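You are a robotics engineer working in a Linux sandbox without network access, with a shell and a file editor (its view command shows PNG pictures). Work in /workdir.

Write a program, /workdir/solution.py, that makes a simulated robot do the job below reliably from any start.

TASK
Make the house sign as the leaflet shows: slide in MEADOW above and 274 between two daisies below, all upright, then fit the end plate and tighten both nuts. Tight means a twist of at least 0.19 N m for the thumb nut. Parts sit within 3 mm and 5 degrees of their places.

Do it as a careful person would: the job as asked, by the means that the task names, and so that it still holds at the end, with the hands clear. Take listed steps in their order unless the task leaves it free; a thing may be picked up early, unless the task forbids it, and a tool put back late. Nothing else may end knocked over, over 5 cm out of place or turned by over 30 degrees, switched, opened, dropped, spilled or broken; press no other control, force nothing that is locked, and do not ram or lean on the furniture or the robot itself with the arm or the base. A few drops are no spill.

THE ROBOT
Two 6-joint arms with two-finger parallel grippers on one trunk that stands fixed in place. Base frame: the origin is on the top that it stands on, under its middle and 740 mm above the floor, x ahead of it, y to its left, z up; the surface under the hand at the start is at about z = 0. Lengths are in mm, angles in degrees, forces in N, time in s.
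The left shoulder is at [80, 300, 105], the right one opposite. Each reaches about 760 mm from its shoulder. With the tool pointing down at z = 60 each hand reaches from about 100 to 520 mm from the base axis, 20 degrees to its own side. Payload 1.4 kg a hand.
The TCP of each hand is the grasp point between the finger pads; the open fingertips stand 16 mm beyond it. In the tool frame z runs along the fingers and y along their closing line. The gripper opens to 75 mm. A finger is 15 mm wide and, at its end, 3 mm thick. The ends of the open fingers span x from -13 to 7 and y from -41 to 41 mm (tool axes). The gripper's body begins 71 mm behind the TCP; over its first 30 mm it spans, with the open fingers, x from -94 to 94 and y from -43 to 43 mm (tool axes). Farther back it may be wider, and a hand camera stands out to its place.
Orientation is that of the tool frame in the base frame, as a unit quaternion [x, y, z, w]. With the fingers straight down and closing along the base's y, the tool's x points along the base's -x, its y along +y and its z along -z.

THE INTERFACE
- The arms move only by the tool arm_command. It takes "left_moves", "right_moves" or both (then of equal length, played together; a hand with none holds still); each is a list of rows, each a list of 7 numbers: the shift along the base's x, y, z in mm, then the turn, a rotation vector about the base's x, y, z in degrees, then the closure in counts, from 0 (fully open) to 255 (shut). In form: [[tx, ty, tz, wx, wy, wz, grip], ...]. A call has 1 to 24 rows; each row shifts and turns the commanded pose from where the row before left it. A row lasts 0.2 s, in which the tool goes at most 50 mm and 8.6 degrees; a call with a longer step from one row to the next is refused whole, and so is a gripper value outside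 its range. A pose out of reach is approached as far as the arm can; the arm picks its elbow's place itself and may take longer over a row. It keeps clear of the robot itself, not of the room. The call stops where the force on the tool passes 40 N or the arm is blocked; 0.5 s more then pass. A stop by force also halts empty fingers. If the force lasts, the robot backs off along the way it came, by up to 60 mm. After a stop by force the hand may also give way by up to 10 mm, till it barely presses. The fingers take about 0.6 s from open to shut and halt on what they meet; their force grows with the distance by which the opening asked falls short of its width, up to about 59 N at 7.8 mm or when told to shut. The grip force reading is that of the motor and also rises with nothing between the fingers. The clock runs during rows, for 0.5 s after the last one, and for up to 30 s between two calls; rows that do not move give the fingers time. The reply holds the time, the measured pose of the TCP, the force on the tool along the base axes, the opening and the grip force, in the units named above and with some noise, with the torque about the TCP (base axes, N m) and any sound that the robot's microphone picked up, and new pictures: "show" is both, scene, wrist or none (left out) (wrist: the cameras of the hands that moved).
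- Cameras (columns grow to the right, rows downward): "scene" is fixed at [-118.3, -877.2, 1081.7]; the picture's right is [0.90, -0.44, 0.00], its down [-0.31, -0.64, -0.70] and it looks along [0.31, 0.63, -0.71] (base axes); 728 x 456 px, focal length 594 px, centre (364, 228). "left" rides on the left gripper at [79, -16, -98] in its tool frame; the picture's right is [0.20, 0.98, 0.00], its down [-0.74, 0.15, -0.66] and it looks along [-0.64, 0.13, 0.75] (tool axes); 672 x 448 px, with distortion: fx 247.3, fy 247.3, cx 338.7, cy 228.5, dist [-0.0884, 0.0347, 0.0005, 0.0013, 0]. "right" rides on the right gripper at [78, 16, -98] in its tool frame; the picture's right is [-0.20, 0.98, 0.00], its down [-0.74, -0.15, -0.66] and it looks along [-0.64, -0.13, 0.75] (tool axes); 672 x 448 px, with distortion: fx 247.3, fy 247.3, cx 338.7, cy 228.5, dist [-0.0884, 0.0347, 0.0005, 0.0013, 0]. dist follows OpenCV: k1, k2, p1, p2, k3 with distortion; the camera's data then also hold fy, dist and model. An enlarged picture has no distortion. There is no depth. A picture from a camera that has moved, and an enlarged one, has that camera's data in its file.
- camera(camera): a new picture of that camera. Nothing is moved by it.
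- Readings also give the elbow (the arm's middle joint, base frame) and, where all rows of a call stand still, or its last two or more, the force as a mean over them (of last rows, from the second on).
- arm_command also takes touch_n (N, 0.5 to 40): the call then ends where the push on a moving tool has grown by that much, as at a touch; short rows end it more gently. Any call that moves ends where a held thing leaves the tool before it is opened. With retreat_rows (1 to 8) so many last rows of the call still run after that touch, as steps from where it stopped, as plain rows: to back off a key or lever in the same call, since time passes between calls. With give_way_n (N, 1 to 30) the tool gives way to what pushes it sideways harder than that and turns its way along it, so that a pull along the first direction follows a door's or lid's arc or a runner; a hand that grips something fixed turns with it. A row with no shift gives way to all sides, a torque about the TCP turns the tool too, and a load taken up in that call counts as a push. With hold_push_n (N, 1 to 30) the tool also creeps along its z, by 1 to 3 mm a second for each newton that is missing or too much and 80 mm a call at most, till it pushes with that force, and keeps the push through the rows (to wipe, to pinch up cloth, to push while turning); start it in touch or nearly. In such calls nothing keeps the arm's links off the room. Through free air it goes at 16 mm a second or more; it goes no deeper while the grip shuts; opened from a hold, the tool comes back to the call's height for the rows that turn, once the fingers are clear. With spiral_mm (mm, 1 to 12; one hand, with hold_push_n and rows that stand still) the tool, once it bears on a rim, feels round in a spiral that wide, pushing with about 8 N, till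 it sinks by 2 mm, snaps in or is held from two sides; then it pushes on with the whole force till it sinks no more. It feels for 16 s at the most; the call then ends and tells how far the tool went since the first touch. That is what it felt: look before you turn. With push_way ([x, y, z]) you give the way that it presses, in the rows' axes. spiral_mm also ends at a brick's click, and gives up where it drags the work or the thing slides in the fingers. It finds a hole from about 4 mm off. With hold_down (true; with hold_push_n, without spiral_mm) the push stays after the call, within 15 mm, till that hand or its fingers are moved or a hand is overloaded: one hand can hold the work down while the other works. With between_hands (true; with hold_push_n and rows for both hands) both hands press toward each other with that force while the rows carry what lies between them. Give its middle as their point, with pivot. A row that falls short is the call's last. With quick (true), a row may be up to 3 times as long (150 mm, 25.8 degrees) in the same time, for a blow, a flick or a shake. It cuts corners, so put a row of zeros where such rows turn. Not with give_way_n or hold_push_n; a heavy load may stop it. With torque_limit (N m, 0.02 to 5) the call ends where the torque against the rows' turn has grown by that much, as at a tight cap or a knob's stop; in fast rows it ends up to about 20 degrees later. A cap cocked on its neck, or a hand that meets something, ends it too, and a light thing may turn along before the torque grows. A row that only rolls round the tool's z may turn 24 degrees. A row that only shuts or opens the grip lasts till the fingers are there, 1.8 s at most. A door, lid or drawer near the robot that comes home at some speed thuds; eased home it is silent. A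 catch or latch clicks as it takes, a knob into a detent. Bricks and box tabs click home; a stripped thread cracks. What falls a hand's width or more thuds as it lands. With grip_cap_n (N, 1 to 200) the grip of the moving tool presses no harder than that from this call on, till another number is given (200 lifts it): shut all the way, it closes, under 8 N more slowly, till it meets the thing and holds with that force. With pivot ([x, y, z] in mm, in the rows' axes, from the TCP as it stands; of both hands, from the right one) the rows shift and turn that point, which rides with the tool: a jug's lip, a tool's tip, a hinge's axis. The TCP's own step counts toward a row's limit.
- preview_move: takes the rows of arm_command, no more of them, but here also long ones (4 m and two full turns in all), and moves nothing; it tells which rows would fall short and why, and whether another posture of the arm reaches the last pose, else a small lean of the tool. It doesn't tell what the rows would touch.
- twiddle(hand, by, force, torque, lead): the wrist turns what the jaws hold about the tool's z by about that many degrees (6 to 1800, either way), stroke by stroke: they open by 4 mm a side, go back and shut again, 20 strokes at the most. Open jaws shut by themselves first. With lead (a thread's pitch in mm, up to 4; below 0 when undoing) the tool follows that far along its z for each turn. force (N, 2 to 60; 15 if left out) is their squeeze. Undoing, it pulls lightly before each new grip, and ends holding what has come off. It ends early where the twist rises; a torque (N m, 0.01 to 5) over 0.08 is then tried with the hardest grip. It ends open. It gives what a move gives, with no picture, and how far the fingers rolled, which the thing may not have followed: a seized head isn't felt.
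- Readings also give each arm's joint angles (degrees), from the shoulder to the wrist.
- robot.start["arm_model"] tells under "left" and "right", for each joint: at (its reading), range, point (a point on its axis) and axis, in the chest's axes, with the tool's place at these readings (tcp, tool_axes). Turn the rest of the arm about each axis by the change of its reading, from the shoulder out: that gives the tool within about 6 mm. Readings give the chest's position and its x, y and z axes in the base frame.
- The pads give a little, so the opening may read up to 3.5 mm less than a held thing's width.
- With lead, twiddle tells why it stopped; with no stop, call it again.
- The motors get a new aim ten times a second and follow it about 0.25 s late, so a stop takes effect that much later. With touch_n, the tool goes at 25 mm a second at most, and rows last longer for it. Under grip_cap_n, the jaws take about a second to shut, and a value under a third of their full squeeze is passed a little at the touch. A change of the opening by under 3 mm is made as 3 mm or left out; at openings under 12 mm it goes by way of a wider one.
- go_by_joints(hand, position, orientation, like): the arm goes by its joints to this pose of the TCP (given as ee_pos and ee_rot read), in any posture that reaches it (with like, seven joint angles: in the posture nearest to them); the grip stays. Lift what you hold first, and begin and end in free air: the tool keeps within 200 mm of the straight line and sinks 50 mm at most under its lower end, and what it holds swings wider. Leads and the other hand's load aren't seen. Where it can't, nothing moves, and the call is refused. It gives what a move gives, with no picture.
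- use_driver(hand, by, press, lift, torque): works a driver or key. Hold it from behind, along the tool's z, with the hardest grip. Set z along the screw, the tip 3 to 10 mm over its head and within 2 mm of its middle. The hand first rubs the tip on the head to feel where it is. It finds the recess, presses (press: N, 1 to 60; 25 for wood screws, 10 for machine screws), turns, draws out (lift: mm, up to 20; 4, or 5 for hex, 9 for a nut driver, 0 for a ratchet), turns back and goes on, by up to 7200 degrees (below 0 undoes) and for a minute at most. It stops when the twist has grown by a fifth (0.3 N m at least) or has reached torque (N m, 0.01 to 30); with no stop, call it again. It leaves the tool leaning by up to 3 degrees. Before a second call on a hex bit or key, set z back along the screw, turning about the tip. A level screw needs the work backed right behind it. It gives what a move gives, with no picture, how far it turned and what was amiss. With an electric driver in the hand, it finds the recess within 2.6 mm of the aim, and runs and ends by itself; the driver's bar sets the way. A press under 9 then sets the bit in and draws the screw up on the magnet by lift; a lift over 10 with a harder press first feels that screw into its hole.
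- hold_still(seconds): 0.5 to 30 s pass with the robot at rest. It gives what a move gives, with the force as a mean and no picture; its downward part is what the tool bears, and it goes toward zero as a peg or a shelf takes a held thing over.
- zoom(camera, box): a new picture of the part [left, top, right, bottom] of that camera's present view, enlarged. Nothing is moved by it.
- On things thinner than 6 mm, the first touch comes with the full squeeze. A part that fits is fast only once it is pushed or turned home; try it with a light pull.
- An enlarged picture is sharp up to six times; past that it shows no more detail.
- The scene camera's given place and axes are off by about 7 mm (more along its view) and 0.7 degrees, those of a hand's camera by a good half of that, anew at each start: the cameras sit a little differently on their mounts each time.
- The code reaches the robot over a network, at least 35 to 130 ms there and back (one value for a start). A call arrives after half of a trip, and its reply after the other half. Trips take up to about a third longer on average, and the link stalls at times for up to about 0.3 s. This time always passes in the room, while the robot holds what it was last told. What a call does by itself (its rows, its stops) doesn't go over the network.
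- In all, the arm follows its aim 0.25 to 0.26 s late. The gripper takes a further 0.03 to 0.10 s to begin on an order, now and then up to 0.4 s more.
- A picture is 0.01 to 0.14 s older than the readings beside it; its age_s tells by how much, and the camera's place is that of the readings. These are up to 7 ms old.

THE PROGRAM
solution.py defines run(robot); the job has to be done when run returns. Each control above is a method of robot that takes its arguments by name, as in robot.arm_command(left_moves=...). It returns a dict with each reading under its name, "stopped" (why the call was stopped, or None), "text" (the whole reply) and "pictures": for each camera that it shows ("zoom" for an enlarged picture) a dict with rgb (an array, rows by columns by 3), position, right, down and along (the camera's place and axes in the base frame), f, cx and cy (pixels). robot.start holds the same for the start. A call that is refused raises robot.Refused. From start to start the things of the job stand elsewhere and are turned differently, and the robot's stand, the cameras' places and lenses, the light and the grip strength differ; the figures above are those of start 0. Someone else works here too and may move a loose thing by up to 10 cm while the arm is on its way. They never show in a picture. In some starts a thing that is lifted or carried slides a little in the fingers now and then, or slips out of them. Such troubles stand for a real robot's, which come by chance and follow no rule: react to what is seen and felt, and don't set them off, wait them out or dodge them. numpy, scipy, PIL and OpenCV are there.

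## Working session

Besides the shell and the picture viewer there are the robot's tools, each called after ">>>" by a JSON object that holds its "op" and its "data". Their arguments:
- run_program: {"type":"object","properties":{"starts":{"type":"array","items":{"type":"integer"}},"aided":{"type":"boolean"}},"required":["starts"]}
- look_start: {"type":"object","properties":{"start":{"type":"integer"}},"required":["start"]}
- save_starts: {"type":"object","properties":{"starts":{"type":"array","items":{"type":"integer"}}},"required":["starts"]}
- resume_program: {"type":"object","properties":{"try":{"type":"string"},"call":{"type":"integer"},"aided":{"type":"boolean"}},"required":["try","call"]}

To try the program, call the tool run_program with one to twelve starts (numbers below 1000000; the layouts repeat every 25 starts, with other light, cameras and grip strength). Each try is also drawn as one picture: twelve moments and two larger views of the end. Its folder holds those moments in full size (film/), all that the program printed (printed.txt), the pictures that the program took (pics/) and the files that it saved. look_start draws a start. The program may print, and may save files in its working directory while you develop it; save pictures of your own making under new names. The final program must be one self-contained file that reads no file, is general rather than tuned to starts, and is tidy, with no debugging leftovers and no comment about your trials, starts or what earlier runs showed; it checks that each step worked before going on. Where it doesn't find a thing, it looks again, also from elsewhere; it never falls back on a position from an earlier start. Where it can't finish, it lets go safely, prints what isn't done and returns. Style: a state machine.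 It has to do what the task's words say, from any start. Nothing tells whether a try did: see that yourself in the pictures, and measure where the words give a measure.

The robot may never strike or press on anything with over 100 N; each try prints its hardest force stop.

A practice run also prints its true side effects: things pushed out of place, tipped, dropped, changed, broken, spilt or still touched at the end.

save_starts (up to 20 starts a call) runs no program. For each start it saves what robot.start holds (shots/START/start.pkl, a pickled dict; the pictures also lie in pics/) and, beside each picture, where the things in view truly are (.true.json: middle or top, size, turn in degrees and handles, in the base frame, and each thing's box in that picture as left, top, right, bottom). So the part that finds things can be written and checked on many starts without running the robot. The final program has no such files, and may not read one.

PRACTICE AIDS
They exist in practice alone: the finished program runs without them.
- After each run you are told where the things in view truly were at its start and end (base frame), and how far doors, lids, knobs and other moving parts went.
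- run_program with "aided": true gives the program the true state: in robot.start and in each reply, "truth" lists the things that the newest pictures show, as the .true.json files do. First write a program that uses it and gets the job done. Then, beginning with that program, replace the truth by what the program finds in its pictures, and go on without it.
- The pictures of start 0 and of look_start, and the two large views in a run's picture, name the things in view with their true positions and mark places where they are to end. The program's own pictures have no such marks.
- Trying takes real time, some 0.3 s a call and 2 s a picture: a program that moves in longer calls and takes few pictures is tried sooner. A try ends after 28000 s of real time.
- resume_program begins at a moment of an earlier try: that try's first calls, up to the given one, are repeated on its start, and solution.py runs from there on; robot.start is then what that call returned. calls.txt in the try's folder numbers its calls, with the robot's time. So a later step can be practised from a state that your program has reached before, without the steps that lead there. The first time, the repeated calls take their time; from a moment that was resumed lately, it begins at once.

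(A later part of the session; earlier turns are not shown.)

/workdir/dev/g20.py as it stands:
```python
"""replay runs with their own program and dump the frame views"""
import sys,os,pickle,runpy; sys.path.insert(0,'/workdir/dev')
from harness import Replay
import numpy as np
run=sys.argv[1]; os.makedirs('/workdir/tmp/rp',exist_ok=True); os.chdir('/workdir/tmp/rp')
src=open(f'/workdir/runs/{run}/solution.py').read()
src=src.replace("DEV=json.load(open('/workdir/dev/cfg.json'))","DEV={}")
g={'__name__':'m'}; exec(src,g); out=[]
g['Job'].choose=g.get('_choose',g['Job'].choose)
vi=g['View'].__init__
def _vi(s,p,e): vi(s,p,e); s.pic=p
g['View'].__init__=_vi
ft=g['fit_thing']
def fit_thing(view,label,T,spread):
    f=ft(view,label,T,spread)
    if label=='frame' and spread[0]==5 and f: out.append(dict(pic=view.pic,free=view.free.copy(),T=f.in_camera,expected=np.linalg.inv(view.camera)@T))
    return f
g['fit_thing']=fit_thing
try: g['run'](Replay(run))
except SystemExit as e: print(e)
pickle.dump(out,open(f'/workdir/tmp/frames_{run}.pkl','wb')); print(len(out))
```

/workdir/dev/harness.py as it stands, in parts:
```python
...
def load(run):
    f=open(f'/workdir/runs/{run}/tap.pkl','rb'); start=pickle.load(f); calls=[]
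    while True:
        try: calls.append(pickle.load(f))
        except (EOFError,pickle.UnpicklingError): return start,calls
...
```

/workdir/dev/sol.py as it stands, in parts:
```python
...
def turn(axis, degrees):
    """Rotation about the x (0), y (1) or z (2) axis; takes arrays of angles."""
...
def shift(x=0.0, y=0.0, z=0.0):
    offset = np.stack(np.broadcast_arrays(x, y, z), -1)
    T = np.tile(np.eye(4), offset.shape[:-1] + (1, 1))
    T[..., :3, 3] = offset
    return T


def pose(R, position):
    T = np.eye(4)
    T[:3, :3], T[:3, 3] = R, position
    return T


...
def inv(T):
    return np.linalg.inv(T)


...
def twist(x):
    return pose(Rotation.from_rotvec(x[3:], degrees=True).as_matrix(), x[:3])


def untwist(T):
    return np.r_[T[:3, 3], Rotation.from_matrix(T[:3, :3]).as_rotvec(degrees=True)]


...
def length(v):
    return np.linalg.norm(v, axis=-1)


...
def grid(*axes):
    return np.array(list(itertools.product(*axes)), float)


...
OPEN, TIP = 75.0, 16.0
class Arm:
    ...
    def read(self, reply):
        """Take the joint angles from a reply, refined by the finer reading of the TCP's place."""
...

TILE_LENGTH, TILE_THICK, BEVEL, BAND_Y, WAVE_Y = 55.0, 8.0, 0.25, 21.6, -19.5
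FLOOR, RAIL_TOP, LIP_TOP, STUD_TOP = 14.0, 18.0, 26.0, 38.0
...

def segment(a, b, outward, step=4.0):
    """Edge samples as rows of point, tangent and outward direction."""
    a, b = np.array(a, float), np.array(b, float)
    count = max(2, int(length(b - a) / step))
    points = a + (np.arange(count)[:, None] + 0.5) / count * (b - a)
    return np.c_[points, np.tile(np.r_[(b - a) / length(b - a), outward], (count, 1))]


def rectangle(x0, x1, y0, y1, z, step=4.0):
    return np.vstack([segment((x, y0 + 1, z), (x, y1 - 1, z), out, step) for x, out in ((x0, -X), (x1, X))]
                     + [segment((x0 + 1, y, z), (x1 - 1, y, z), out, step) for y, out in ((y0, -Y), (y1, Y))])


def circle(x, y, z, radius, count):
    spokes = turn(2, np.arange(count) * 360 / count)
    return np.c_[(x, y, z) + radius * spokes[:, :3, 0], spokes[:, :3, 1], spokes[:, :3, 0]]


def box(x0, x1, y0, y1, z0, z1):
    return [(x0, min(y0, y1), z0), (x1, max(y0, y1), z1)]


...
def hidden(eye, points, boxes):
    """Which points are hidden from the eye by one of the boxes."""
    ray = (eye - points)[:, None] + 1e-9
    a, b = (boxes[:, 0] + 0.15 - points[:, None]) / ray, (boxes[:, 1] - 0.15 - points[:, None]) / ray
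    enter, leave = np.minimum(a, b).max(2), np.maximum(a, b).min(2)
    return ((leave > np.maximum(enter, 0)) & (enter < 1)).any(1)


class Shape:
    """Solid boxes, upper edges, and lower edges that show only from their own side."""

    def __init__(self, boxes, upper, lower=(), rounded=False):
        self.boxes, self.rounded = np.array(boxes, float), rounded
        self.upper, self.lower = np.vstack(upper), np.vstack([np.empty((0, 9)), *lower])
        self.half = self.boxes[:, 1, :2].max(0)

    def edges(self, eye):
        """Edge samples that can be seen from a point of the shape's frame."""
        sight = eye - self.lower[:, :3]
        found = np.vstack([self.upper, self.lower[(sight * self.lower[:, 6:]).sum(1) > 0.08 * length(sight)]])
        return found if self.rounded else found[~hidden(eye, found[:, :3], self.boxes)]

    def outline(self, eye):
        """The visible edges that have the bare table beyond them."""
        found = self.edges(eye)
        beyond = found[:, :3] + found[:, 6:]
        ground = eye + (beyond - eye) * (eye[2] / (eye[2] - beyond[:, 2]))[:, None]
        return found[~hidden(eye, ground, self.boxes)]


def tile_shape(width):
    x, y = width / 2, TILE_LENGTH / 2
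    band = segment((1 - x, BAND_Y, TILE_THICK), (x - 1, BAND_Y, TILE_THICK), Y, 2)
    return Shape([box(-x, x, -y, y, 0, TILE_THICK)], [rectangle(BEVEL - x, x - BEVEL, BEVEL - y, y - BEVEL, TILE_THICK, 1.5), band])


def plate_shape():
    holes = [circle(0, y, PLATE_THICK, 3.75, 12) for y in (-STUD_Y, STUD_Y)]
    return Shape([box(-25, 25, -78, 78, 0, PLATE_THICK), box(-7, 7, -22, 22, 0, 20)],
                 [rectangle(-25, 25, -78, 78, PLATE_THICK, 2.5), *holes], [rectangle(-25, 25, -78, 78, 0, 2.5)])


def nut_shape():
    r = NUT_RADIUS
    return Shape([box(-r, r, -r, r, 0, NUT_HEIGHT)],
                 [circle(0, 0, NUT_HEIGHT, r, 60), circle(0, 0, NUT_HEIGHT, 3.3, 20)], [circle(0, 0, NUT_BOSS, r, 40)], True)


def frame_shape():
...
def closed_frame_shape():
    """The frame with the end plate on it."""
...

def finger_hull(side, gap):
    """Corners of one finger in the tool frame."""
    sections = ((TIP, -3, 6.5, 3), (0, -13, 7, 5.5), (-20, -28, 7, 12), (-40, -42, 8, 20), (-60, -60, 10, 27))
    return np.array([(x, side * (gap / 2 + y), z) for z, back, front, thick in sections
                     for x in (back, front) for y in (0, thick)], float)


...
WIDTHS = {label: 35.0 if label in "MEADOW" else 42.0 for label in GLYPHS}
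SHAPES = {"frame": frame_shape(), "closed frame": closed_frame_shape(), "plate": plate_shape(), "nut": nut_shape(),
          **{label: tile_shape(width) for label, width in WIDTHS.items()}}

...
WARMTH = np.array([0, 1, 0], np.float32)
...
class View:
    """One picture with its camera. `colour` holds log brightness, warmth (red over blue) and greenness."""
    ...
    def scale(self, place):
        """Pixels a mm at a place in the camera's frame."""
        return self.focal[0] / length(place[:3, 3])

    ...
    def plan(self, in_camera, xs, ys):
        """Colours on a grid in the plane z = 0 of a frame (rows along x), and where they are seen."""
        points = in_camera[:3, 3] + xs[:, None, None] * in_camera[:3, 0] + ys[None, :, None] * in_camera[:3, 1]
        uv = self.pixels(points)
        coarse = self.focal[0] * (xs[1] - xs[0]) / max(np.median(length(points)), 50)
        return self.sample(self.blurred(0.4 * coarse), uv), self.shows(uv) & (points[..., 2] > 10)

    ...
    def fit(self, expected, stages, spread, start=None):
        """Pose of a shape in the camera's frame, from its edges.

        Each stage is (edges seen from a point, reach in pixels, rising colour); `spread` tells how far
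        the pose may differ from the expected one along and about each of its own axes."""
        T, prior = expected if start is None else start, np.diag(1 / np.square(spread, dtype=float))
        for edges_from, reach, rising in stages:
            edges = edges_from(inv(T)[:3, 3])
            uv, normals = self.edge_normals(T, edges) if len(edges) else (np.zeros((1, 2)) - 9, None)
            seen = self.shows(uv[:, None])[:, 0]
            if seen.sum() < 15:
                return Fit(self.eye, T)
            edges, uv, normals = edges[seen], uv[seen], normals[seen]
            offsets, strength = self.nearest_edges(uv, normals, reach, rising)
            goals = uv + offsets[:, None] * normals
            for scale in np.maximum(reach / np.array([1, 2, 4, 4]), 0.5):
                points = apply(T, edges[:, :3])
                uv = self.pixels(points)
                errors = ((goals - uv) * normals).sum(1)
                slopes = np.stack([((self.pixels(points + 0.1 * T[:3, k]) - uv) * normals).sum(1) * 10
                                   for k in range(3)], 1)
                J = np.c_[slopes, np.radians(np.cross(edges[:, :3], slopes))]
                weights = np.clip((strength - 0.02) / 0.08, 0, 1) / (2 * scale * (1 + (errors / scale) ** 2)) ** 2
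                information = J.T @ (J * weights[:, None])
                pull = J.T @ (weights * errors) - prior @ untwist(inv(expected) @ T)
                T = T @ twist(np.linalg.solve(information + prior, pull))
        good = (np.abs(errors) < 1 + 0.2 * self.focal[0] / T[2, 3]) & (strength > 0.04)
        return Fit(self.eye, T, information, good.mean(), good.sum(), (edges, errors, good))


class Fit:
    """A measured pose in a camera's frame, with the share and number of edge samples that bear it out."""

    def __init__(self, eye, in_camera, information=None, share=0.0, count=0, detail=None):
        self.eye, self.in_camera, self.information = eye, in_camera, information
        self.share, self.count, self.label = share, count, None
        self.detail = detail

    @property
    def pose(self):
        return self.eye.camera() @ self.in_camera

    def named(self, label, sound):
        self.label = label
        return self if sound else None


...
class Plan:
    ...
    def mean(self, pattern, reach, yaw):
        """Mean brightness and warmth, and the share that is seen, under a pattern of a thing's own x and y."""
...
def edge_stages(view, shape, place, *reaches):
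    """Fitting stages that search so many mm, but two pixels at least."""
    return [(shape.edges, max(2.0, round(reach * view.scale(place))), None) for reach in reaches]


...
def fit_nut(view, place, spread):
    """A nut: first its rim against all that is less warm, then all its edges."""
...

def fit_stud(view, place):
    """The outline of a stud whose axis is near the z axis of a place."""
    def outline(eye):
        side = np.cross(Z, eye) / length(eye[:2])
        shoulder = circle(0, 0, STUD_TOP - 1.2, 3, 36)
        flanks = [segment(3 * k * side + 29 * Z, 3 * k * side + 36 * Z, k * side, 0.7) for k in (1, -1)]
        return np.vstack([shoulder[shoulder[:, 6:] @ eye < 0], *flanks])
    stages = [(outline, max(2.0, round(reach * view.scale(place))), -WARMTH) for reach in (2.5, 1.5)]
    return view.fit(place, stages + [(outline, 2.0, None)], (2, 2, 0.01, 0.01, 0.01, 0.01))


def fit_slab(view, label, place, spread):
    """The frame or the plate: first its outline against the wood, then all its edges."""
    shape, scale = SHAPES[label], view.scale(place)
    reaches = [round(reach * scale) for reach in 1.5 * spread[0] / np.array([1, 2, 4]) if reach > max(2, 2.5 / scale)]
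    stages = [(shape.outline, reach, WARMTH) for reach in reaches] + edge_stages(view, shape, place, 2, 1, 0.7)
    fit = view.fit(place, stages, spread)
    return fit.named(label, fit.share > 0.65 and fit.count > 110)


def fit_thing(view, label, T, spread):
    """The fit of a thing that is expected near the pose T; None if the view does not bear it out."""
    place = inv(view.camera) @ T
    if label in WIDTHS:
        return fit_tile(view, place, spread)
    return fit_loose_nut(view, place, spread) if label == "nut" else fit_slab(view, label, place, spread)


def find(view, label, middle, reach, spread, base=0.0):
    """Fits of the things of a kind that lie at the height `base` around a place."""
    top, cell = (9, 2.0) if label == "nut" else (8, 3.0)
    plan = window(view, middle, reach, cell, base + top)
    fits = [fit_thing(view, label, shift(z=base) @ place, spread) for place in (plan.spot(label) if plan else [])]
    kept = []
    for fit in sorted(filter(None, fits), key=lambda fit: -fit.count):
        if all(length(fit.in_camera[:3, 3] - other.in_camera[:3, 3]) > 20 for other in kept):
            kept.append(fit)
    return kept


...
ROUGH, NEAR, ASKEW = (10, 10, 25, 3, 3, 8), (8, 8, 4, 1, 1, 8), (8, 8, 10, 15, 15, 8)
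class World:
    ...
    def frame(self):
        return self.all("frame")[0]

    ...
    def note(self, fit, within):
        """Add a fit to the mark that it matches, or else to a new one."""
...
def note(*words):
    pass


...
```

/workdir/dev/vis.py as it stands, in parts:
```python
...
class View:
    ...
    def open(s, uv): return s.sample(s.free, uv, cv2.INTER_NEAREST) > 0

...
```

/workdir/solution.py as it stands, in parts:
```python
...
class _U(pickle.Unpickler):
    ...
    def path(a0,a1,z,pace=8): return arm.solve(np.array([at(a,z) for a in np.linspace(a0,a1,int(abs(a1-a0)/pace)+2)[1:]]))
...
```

```bash
cd /workdir; cp -r src tmp/src_v1
cat > build.py <<'E'
"""build.py [extra.py]  -> solution.py from src/*.py (+ a development tail)"""
import glob,sys,re
text=''.join(open(f).read() for f in sorted(glob.glob('/workdir/src/*.py')))
open('/workdir/dev/sol.py','w').write(text+'\n\ndef note(*words):\n    pass\n')
if not sys.argv[1:]:
    text=''.join(l for l in text.splitlines(True) if not l.lstrip().startswith('note(') and not l.rstrip().endswith('# dev'))
if sys.argv[1:]!=['lib']: open('/workdir/solution.py','w').write(text+''.join('\n\n'+open(f).read() for f in sys.argv[1:]))
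E
python - <<'E'
p='src/c_shapes.py'; s=open(p).read()
a=s.index('TILE_LENGTH, TILE_THICK'); b=s.index('def segment(')
s=s[:a]+'''# In the sign frame's own axes x runs toward its open end and y toward the upper row.
TILE_LENGTH, TILE_THICK, BEVEL, BAND_Y, WAVE_Y = 55.0, 8.0, 0.25, 21.6, -19.5
FLOOR, RAIL_TOP, LIP_TOP, STUD_TOP = 14.4, 17.7, 25.9, 38.0
CHANNEL_END, CHANNEL_Y, BAY_X = 105.2, 33.2, 131.0
STUD_X, STUD_Y, STUD_RADIUS = 131.0, 67.4, 2.9
PLATE_THICK, NUT_RADIUS, NUT_BOSS, NUT_HEIGHT = 8.0, 12.25, 4.0, 13.0
NEAR_SIDE, ANY_SIDE, FAR_SIDE = 1, 0, -1


'''+s[b:]
a=s.index('def rectangle('); b=s.index('def circle(')
s=s[:a]+'''def rectangle(x0, x1, y0, y1, z, step=4.0):
    """Edge samples that run counterclockwise."""
    sides = (((x1, y0 + 1), (x1, y1 - 1), X), ((x1 - 1, y1), (x0 + 1, y1), Y),
             ((x0, y1 - 1), (x0, y0 + 1), -X), ((x0 + 1, y0), (x1 - 1, y0), -Y))
    return np.vstack([segment((*a, z), (*b, z), outward, step) for a, b, outward in sides])


'''+s[b:]
a=s.index('class Shape:'); b=s.index('def finger_hull(')
s=s[:a]+'''class Shape:
    """Solid boxes, and groups of edges: (samples, the side on which they show, radius of their rounding)."""

    def __init__(self, boxes, groups):
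        self.boxes, self.groups = np.array(boxes, float), groups
        self.half = self.boxes[:, 1, :2].max(0)
        self.samples = np.vstack([group[0] for group in groups])
        self.sides, self.radii = np.repeat([group[1:] for group in groups], [len(group[0]) for group in groups], 0).T

    def edges(self, eye):
        """Edge samples that can be seen from a point of the shape's frame."""
        found, rounded = self.samples.copy(), self.radii > 0
        sight = (eye - found[:, :3]) / length(eye - found[:, :3])[:, None]
        shown = self.sides * (sight * found[:, 6:]).sum(1) >= 0.06 * np.abs(self.sides)
        grazed = np.cross(found[rounded, 3:6], sight[rounded])
        found[rounded, 6:] = grazed / length(grazed)[:, None]
        found[:, :3] += self.radii[:, None] * found[:, 6:]
        found = found[shown]
        return found if len(self.boxes) == 1 else found[~hidden(eye, found[:, :3], self.boxes)]

    def outline(self, eye):
        """The visible edges that have the bare table beyond them."""
        found = self.edges(eye)
        beyond = found[:, :3] + found[:, 6:]
        ground = eye + (beyond - eye) * (eye[2] / (eye[2] - beyond[:, 2]))[:, None]
        return found[~hidden(eye, ground, self.boxes)]


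def tile_shape(width):
    x, y = width / 2, TILE_LENGTH / 2
    face = rectangle(BEVEL - x, x - BEVEL, BEVEL - y, y - BEVEL, TILE_THICK, 1.5)
    band = segment((1 - x, BAND_Y, TILE_THICK), (x - 1, BAND_Y, TILE_THICK), Y, 2)
    return Shape([box(-x, x, -y, y, 0, TILE_THICK)], [(face, ANY_SIDE, 0), (band, ANY_SIDE, 0)])


def plate_shape():
    return Shape([box(-25, 25, -78, 78, 0, PLATE_THICK), box(-7, 7, -22, 22, 0, 20)],
                 [(rectangle(-25, 25, -78, 78, PLATE_THICK, 2.5), ANY_SIDE, 0),
                  (rectangle(-25, 25, -78, 78, 0, 2.5), NEAR_SIDE, 0),
                  *((circle(0, y, PLATE_THICK, 3.75, 12), ANY_SIDE, 0) for y in (-STUD_Y, STUD_Y))])


def nut_shape():
    r = NUT_RADIUS
    return Shape([box(-r, r, -r, r, 0, NUT_HEIGHT)],
                 [(circle(0, 0, NUT_HEIGHT, r, 60), ANY_SIDE, 0), (circle(0, 0, NUT_BOSS, r, 40), NEAR_SIDE, 0),
                  (circle(0, 0, NUT_HEIGHT, 3.3, 20), ANY_SIDE, 0)])


def stud_shape(x, y, foot):
    """A stud from the height `foot` up to its chamfer."""
    low, high = (x, y, foot + 2), (x, y, STUD_TOP - 2)
    flanks = np.vstack([segment(low, high, X, 0.8), segment(high, low, X, 0.8)])
    return Shape([box(x - 1.7, x + 1.7, y - 1.7, y + 1.7, 0, STUD_TOP - 1.5)],
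                 [(flanks, ANY_SIDE, STUD_RADIUS), (circle(x, y, STUD_TOP - 1.2, STUD_RADIUS, 24), FAR_SIDE, 0)])


def frame_shape(closed):
    """The slab with its fixed plate, lips and studs, and with either the low rails or the end plate."""
    boxes = [box(-158.5, 158.5, -78.5, 78.5, 1.5, FLOOR - 1.2), box(-156, -106, -78, 78, 0, LIP_TOP),
             box(-138, -124, -22, 22, 0, 38)]
    groups = [(rectangle(-156, 156, -76, 76, FLOOR - 4), FAR_SIDE, 4), (rectangle(-156, 156, -76, 76, 4, 5), NEAR_SIDE, 4),
              (rectangle(-156, -106, -78, 78, LIP_TOP), ANY_SIDE, 0)]
    for side, lip, rail in ((0, (-7.6, 7.6), (-5, 5)), (1, (58.6, 74.1), (61.4, 74.1)), (-1, (-74.1, -58.6), (-74.1, -61.4))):
        top = rectangle(-106, CHANNEL_END, *lip, LIP_TOP, 3)
        outermost, end = top[:, 7] * side > 0, top[:, 6] > 0
        boxes += [box(-106, CHANNEL_END, *lip, 0, LIP_TOP), box(CHANNEL_END, 156, *rail, 0, RAIL_TOP - 1)]
        groups += [(top[~outermost & ~(end & closed)], ANY_SIDE, 0), (top[outermost], FAR_SIDE, 0)]
        if not closed:
            groups += [(rectangle(CHANNEL_END, 156.1, *rail, z, 2.5), shown, 0)
                       for z, shown in ((FLOOR, NEAR_SIDE), (RAIL_TOP - 0.9, FAR_SIDE))]
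        if side:
            stud = stud_shape(STUD_X, side * STUD_Y, RAIL_TOP + closed * PLATE_THICK + 2)
            boxes += [*stud.boxes, box(-138, -124, side * 60, side * 75, 0, 31)]
            groups += stud.groups
    if closed:
        plate, place = plate_shape(), np.r_[STUD_X, 0, RAIL_TOP, [0] * 6]
        boxes += list(plate.boxes + place[:3])
        groups += [(samples + place, shown, 0) for samples, shown, _ in plate.groups[:2]]
    return Shape(boxes, groups)


'''+s[b:]
s=s.replace('''SHAPES = {"frame": frame_shape(), "closed frame": closed_frame_shape(), "plate": plate_shape(), "nut": nut_shape(),
          **{label''','''SHAPES = {"frame": frame_shape(False), "closed frame": frame_shape(True), "plate": plate_shape(), "nut": nut_shape(),
          "stud": stud_shape(0, 0, RAIL_TOP + PLATE_THICK + 1),
          **{label''')
open(p,'w').write(s)

p='src/d_view.py'; s=open(p).read()
s=s.replace('''        return Fit(self.eye, T, information, good.mean(), good.sum(), (edges, errors, good))
''','''        Fit.latest = edges, errors, good  # dev
        return Fit(self.eye, T, information, good.mean(), good.sum())
''').replace("count=0, detail=None):","count=0):").replace("        self.detail = detail\n","        self.detail = Fit.latest if count else None  # dev\n")
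open(p,'w').write(s)

p='src/e_find.py'; s=open(p).read()
a=s.index('def fit_stud('); b=s.index('def fit_slab(')
s=s[:a]+'''def fit_stud(view, place):
    """The stud whose axis is near the z axis of a place; only its place in plan is free."""
    edges = SHAPES["stud"].edges
    stages = [(edges, max(2.0, round(reach * view.scale(place))), -WARMTH) for reach in (2.5, 1.5)]
    fit = view.fit(place, stages + [(edges, 2.0, None)], (2, 2, 0.01, 0.01, 0.01, 0.01))
    return fit.named("stud", fit.share > 0.7)


'''+s[b:]
a=s.index('def find(view'); 
s=s[:a]+'''def fit_outline(view, label, place, spread):
    """The fit of a thing whose identity is known."""
    if label == "nut":
        return fit_nut(view, place, spread)
    return view.fit(place, edge_stages(view, SHAPES[label], place, 4, 2, 1, 0.7), spread)


def fit_held(view, label, hold, mount):
    """A thing between the fingers, which may have slid along their faces; None if it is not seen."""
    closing = np.abs(hold[:3, 1]) > 0.7
    spread = (3, 3, 3, 3, 3) if label == "nut" else np.r_[np.where(closing, 0.8, 5), np.where(closing, 6, 0.8)]
    best = Fit(None, None)
    for x, z, pitch in sorted(grid((0, -7, 7), (0, 6), (0, -12, 12, -24, 24)), key=length):
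        slide = shift(x, 0, z + TIP - 4) @ turn(1, pitch) @ shift(z=4 - TIP)
        fit = fit_outline(view, label, inv(mount) @ slide @ inv(hold), spread)
        best = max(best, fit, key=lambda fit: fit.share)
        if best.share > 0.87:
            break
    return best.named(label, best.share > 0.65)


def rear_edge(view, frame, y):
    """Where along a channel the white of its last tile ends; None if the view does not tell."""
    xs = np.arange(60, 160, 0.25)
    colour, seen = view.plan(inv(view.camera) @ frame @ shift(0, y, FLOOR + TILE_THICK), xs, np.arange(-17, 19.0))
    shown = seen.mean(1) > 0.4
    profile = (colour[..., 0] * seen).sum(1) / np.maximum(seen.sum(1), 1)
    fall = (profile[:-8] - profile[8:]) * (shown[:-8] & shown[8:])
    steep = np.flatnonzero(fall > max(0.15, 0.55 * fall.max()))
    if not len(steep) or shown[steep[-1]:].mean() < 0.6:
        return None
    last = steep[steep > steep[-1] - 12]
    return xs[last[fall[last].argmax()] + 4] + BEVEL


'''+s[a:]
open(p,'w').write(s)
E
python build.py lib; cat > dev/g23.py <<'E'
import sys,pickle; sys.path.insert(0,'/workdir/dev')
from sol import *
np.set_printoptions(precision=1,suppress=True,linewidth=170)
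V=pickle.load(open('/workdir/tmp/frames_015_start18.pkl','rb'))
class E:
    def __init__(s,T): s.T=T
    def camera(s): return s.T
labs=[l for l in ['M','E','A','D','O','W','daisy','2','7','4','daisy'] for _ in (0,1)]
for k,v in enumerate(V):
    w=View(v['pic'],E(inv(v['expected']))); w.free=v['free'].copy()
    f=fit_thing(w,'frame',np.eye(4),(5,5,3,.4,.4,2)); out=[k,f and f'{f.share:.2f} {f.count}',f and untwist(f.pose@shift(131,0,14))-[131,0,14,0,0,0]]
    if k%2 and k<22:
        y=CHANNEL_Y if k<12 else -CHANNEL_Y; laid=f.pose@shift(131,y,FLOOR); w.free[:]=1; w.free[380:]=0
        t=fit_thing(w,labs[k],laid,ASKEW); d=untwist(inv(laid)@t.pose); out+=[d,rear_edge(w,f.pose,y),131+d[0]+WIDTHS[labs[k]]/2, rear_edge(w,f.pose,-y)]
    print(*out)
E
python dev/g23.py
```

```text
0 1.00 273 [ 0.   0.   0.1 -0.2  0.3 -0.3]
1 0.97 337 [ 1.3  0.   0.5 -0.2  0.2 -0.3] [-2.9 -1.2 -0.   0.9  0.3  0.2] 145.5 145.61368478449646 156.75
2 1.00 269 [ 2.   0.6  0.7 -0.1  0.3 -0.5]
3 0.94 326 [ 1.8  0.2  0.7 -0.   0.2 -0.3] [ 0.4 -0.9 -0.   1.1  0.4 -0.2] 149.0 148.85751190225065 157.0
4 None None
5 1.00 479 [-0.4  1.2 -1.5  0.2  0.   0.2] [ 0.9 -1.2 -0.4  1.3  0.1 -0.2] 149.25 149.3512433865388 158.75
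6 0.97 245 [ 2.  -0.1  0.6  0.   0.  -0.5]
7 0.97 294 [ 1.5 -1.2  0.9 -0.1  0.  -0.4] [ 0.8  0.7 -0.3 -0.2  0.2  0.2] 149.25 149.26857126887546 None
8 1.00 406 [ 0.5 -0.2 -0.3  0.1 -0.1 -0. ]
9 0.98 433 [-0.7  1.2  0.   0.1 -0.1  0.2] [ 1.6  0.4 -0.4 -0.5  0.5 -0.2] 150.0 150.09408683181064 158.75
10 1.00 265 [-0.7 -1.4  1.7 -0.2  0.1  0.1]
11 0.96 324 [ 0.8 -0.6  1.8 -0.   0.2 -0.1] [-0.2  0.2 -0.2  1.4  0.5  0.2] 148.25 148.26005151797352 156.75
12 0.84 357 [ 0.6 -1.5  1.8  0.2  0.1  0. ]
13 0.95 399 [-0.2 -1.3  1.7  0.1  0.1  0.1] [-1.   0.7 -1.  -0.5 -0.2  0.2] 150.5 150.95840246200265 108.25
14 0.99 530 [-1.3  0.9  0.2  0.1 -0.   0.4]
15 0.99 522 [-0.6  0.2  0.1  0.1 -0.   0.2] [-1.2  0.5 -0.8 -1.1  0.1  0.3] 150.5 150.793967640262 108.0
16 0.99 536 [ 1.1 -1.8  0.3  0.1 -0.1 -0. ]
17 0.99 519 [-0.  -0.5  0.   0.1 -0.   0.1] [ 0.3  0.6 -0.7 -1.1  0.   0.1] 152.0 152.31034182203624 108.0
18 0.98 420 [ 0.7  0.   1.3  0.1  0.1 -0.3]
19 0.98 399 [ 1.  -0.6  1.6 -0.   0.1 -0.1] [-0.5  0.1 -1.1 -1.  -0.2 -0.4] 151.0 151.49297336879587 108.0
20 0.96 503 [-0.5  0.8  0.5  0.3 -0.   0.1]
21 0.95 478 [ 0.2  0.2  1.1  0.3 -0.2  0.1] [ 0.4  0.9 -0.6 -0.7  0.2  0.3] 152.0 152.39401363476105 108.25
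22 0.99 395 [ 2.1 -1.2  1.6  0.  -0.2  0. ]
23 0.98 393 [ 1.7 -1.   1.2  0.  -0.1 -0. ]
```

```bash
cd /workdir; cat > dev/g24.py <<'E'
import sys,pickle,time; sys.path.insert(0,'/workdir/dev')
from sol import *
np.set_printoptions(precision=1,suppress=True,linewidth=170)
V=pickle.load(open('/workdir/tmp/frames_015_start18.pkl','rb'))
class E:
    def __init__(s,T): s.T=T
    def camera(s): return s.T
rng=np.random.default_rng(0); tot=[]
for k,v in enumerate(V):
    w=View(v['pic'],E(inv(v['T']))); w.free=v['free'].copy()
    ref=view=w.fit(v['T'],edge_stages(w,SHAPES['frame'],v['T'],2,2,1,1,.7),(5,5,3,.4,.4,2))
    if k==4: ref=max((w.fit(v['T'],edge_stages(w,SHAPES['frame'],v['T'],2,2,1,1,.7),(5,5,3,.4,.4,2),start=v['T']@shift(0,y,z)) for y in(-3,0,3) for z in (0,3)),key=lambda f:f.share)
    res=[]; t=time.time()
    for j in range(8):
        P=ref.pose@shift(131)@twist(rng.normal(size=6)*[4,4,2,.3,.3,.8])@shift(-131)
        f=fit_thing(w,'frame',P,(5,5,3,.4,.4,2))
        e=length((inv(ref.pose)@f.pose@shift(131,0,14))[:3,3]-[131,0,14]) if f else np.nan
        res.append(f'{e:.1f}/{f.share:.2f}' if f else 'None'); tot.append(e)
    print(k,f'{ref.share:.2f}',*res,f'{(time.time()-t)/8:.2f}s')
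tot=np.array(tot); print((tot<1.2).mean(),np.isnan(tot).mean())
E
python dev/g24.py
```

```text
0 0.99 0.2/0.99 0.3/0.99 10.3/0.86 0.7/1.00 0.3/0.99 0.1/1.00 3.4/0.88 0.3/1.00 0.04s
1 0.97 5.9/0.76 5.8/0.72 4.3/0.74 0.1/0.97 2.6/0.85 None 0.0/0.97 0.0/0.97 0.05s
2 1.00 0.1/1.00 4.8/0.80 8.2/0.88 5.1/0.74 0.8/1.00 6.7/0.86 0.2/1.00 9.4/0.87 0.05s
3 0.94 0.0/0.94 0.0/0.94 0.2/0.94 2.5/0.78 5.9/0.74 5.6/0.65 0.0/0.94 0.1/0.94 0.05s
4 0.99 1.8/0.81 0.0/0.99 1.2/0.99 0.1/1.00 0.4/0.90 0.1/0.99 0.0/0.99 2.7/0.96 0.04s
5 1.00 6.0/0.78 None 2.3/0.86 6.0/0.80 None None 0.1/1.00 None 0.04s
6 0.97 3.2/0.73 0.6/0.80 2.1/0.73 0.1/0.97 0.4/0.97 2.8/0.70 0.3/0.96 0.5/0.97 0.04s
7 0.98 0.9/0.97 0.5/0.97 7.1/0.73 0.6/0.97 None 0.2/0.97 4.2/0.82 3.4/0.83 0.03s
8 1.00 0.1/1.00 0.0/1.00 None 0.0/0.96 0.0/1.00 0.1/1.00 None 6.1/0.88 0.04s
9 0.98 0.0/0.98 0.4/0.65 0.0/0.99 0.0/0.98 6.2/0.79 6.1/0.81 None None 0.03s
10 1.00 0.1/1.00 3.7/0.79 3.9/0.84 1.4/0.93 0.1/1.00 0.0/1.00 None 4.4/0.74 0.05s
11 0.96 0.1/0.95 None 0.2/0.95 0.2/0.96 None 0.0/0.96 0.0/0.96 0.4/0.96 0.05s
12 0.95 0.7/0.87 0.7/0.90 4.5/0.76 2.7/0.78 None 2.7/0.77 0.2/0.96 None 0.05s
13 0.95 3.3/0.87 4.4/0.78 5.8/0.75 0.0/0.95 7.7/0.66 0.0/0.95 5.3/0.67 None 0.05s
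14 0.99 2.5/0.86 0.0/0.99 1.5/0.84 None 4.1/0.77 6.0/0.77 1.5/0.84 1.1/0.67 0.06s
15 0.99 0.1/0.99 7.2/0.70 5.4/0.74 6.0/0.77 0.0/0.99 0.1/0.99 0.5/0.95 0.0/0.99 0.06s
16 0.99 5.5/0.76 None None 0.0/0.99 6.0/0.77 6.0/0.77 0.0/0.99 0.0/0.99 0.05s
17 0.99 0.1/0.99 5.8/0.76 0.1/0.99 0.0/0.99 5.8/0.77 3.0/0.70 0.1/0.99 None 0.04s
18 0.98 0.2/0.98 0.1/0.98 0.0/0.98 0.1/0.98 2.7/0.80 5.6/0.81 None 4.9/0.83 0.03s
19 0.98 0.1/0.98 0.0/0.98 0.1/0.99 0.3/0.99 0.4/0.93 2.9/0.73 6.0/0.76 0.1/0.98 0.05s
20 0.96 5.0/0.78 0.0/0.96 4.5/0.75 None 0.0/0.96 None None 0.0/0.96 0.04s
21 0.95 4.6/0.79 4.6/0.78 4.6/0.79 4.6/0.78 4.6/0.78 None None None 0.04s
22 0.98 0.3/0.99 3.5/0.76 0.0/0.99 2.7/0.84 0.2/0.99 1.5/0.85 0.2/0.99 0.1/0.98 0.04s
23 0.98 3.5/0.79 5.1/0.79 0.3/0.98 7.3/0.86 0.0/0.97 7.4/0.86 0.0/0.98 0.2/0.98 0.05s
0.4791666666666667 0.140625
```

```bash
cd /workdir; ls; ls src dev runs; wc -l src/*.py
```

```text
build.py
dev
pics
runs
shots
solution.py
src
start0
tmp
dev:
__pycache__
base.py
cfg.json
dv.py
fm.py
g1.py
g10.py
g11.py
g2.py
g20.py
g21.py
g22.py
g23.py
g24.py
g3.py
g4.py
g5.py
g6.py
g7.py
g8.py
g9.py
geo1.py
harness.py
kin.py
lay.py
mont.py
sol.py
t1.py
t2.py
t3.py
t4.py
t5.py
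t6.py
t7.py
tail.py
vis.py
x1.py
x2.py
x20.py
x21.py
x3.py

runs:
003_start12
004_start13
005_start13
006_start13
007_start17
007_start42
008_start17
009_start17
010_start13
010_start19
011_start13
012_start0
012_start1
012_start10
012_start12
013_start0
013_start12
013_start20
013_start37
013_start4
013_start7
014_start13
015_start18
016_start18
017_start18
018_start18
019_start18
020_start18
021_start18

src:
a_math.py
b_arm.py
c_shapes.py
d_view.py
e_find.py
f_world.py
g_plan.py
h_job.py
   98 src/a_math.py
  232 src/b_arm.py
  157 src/c_shapes.py
  142 src/d_view.py
  256 src/e_find.py
  286 src/f_world.py
  178 src/g_plan.py
  341 src/h_job.py
 1690 total
```

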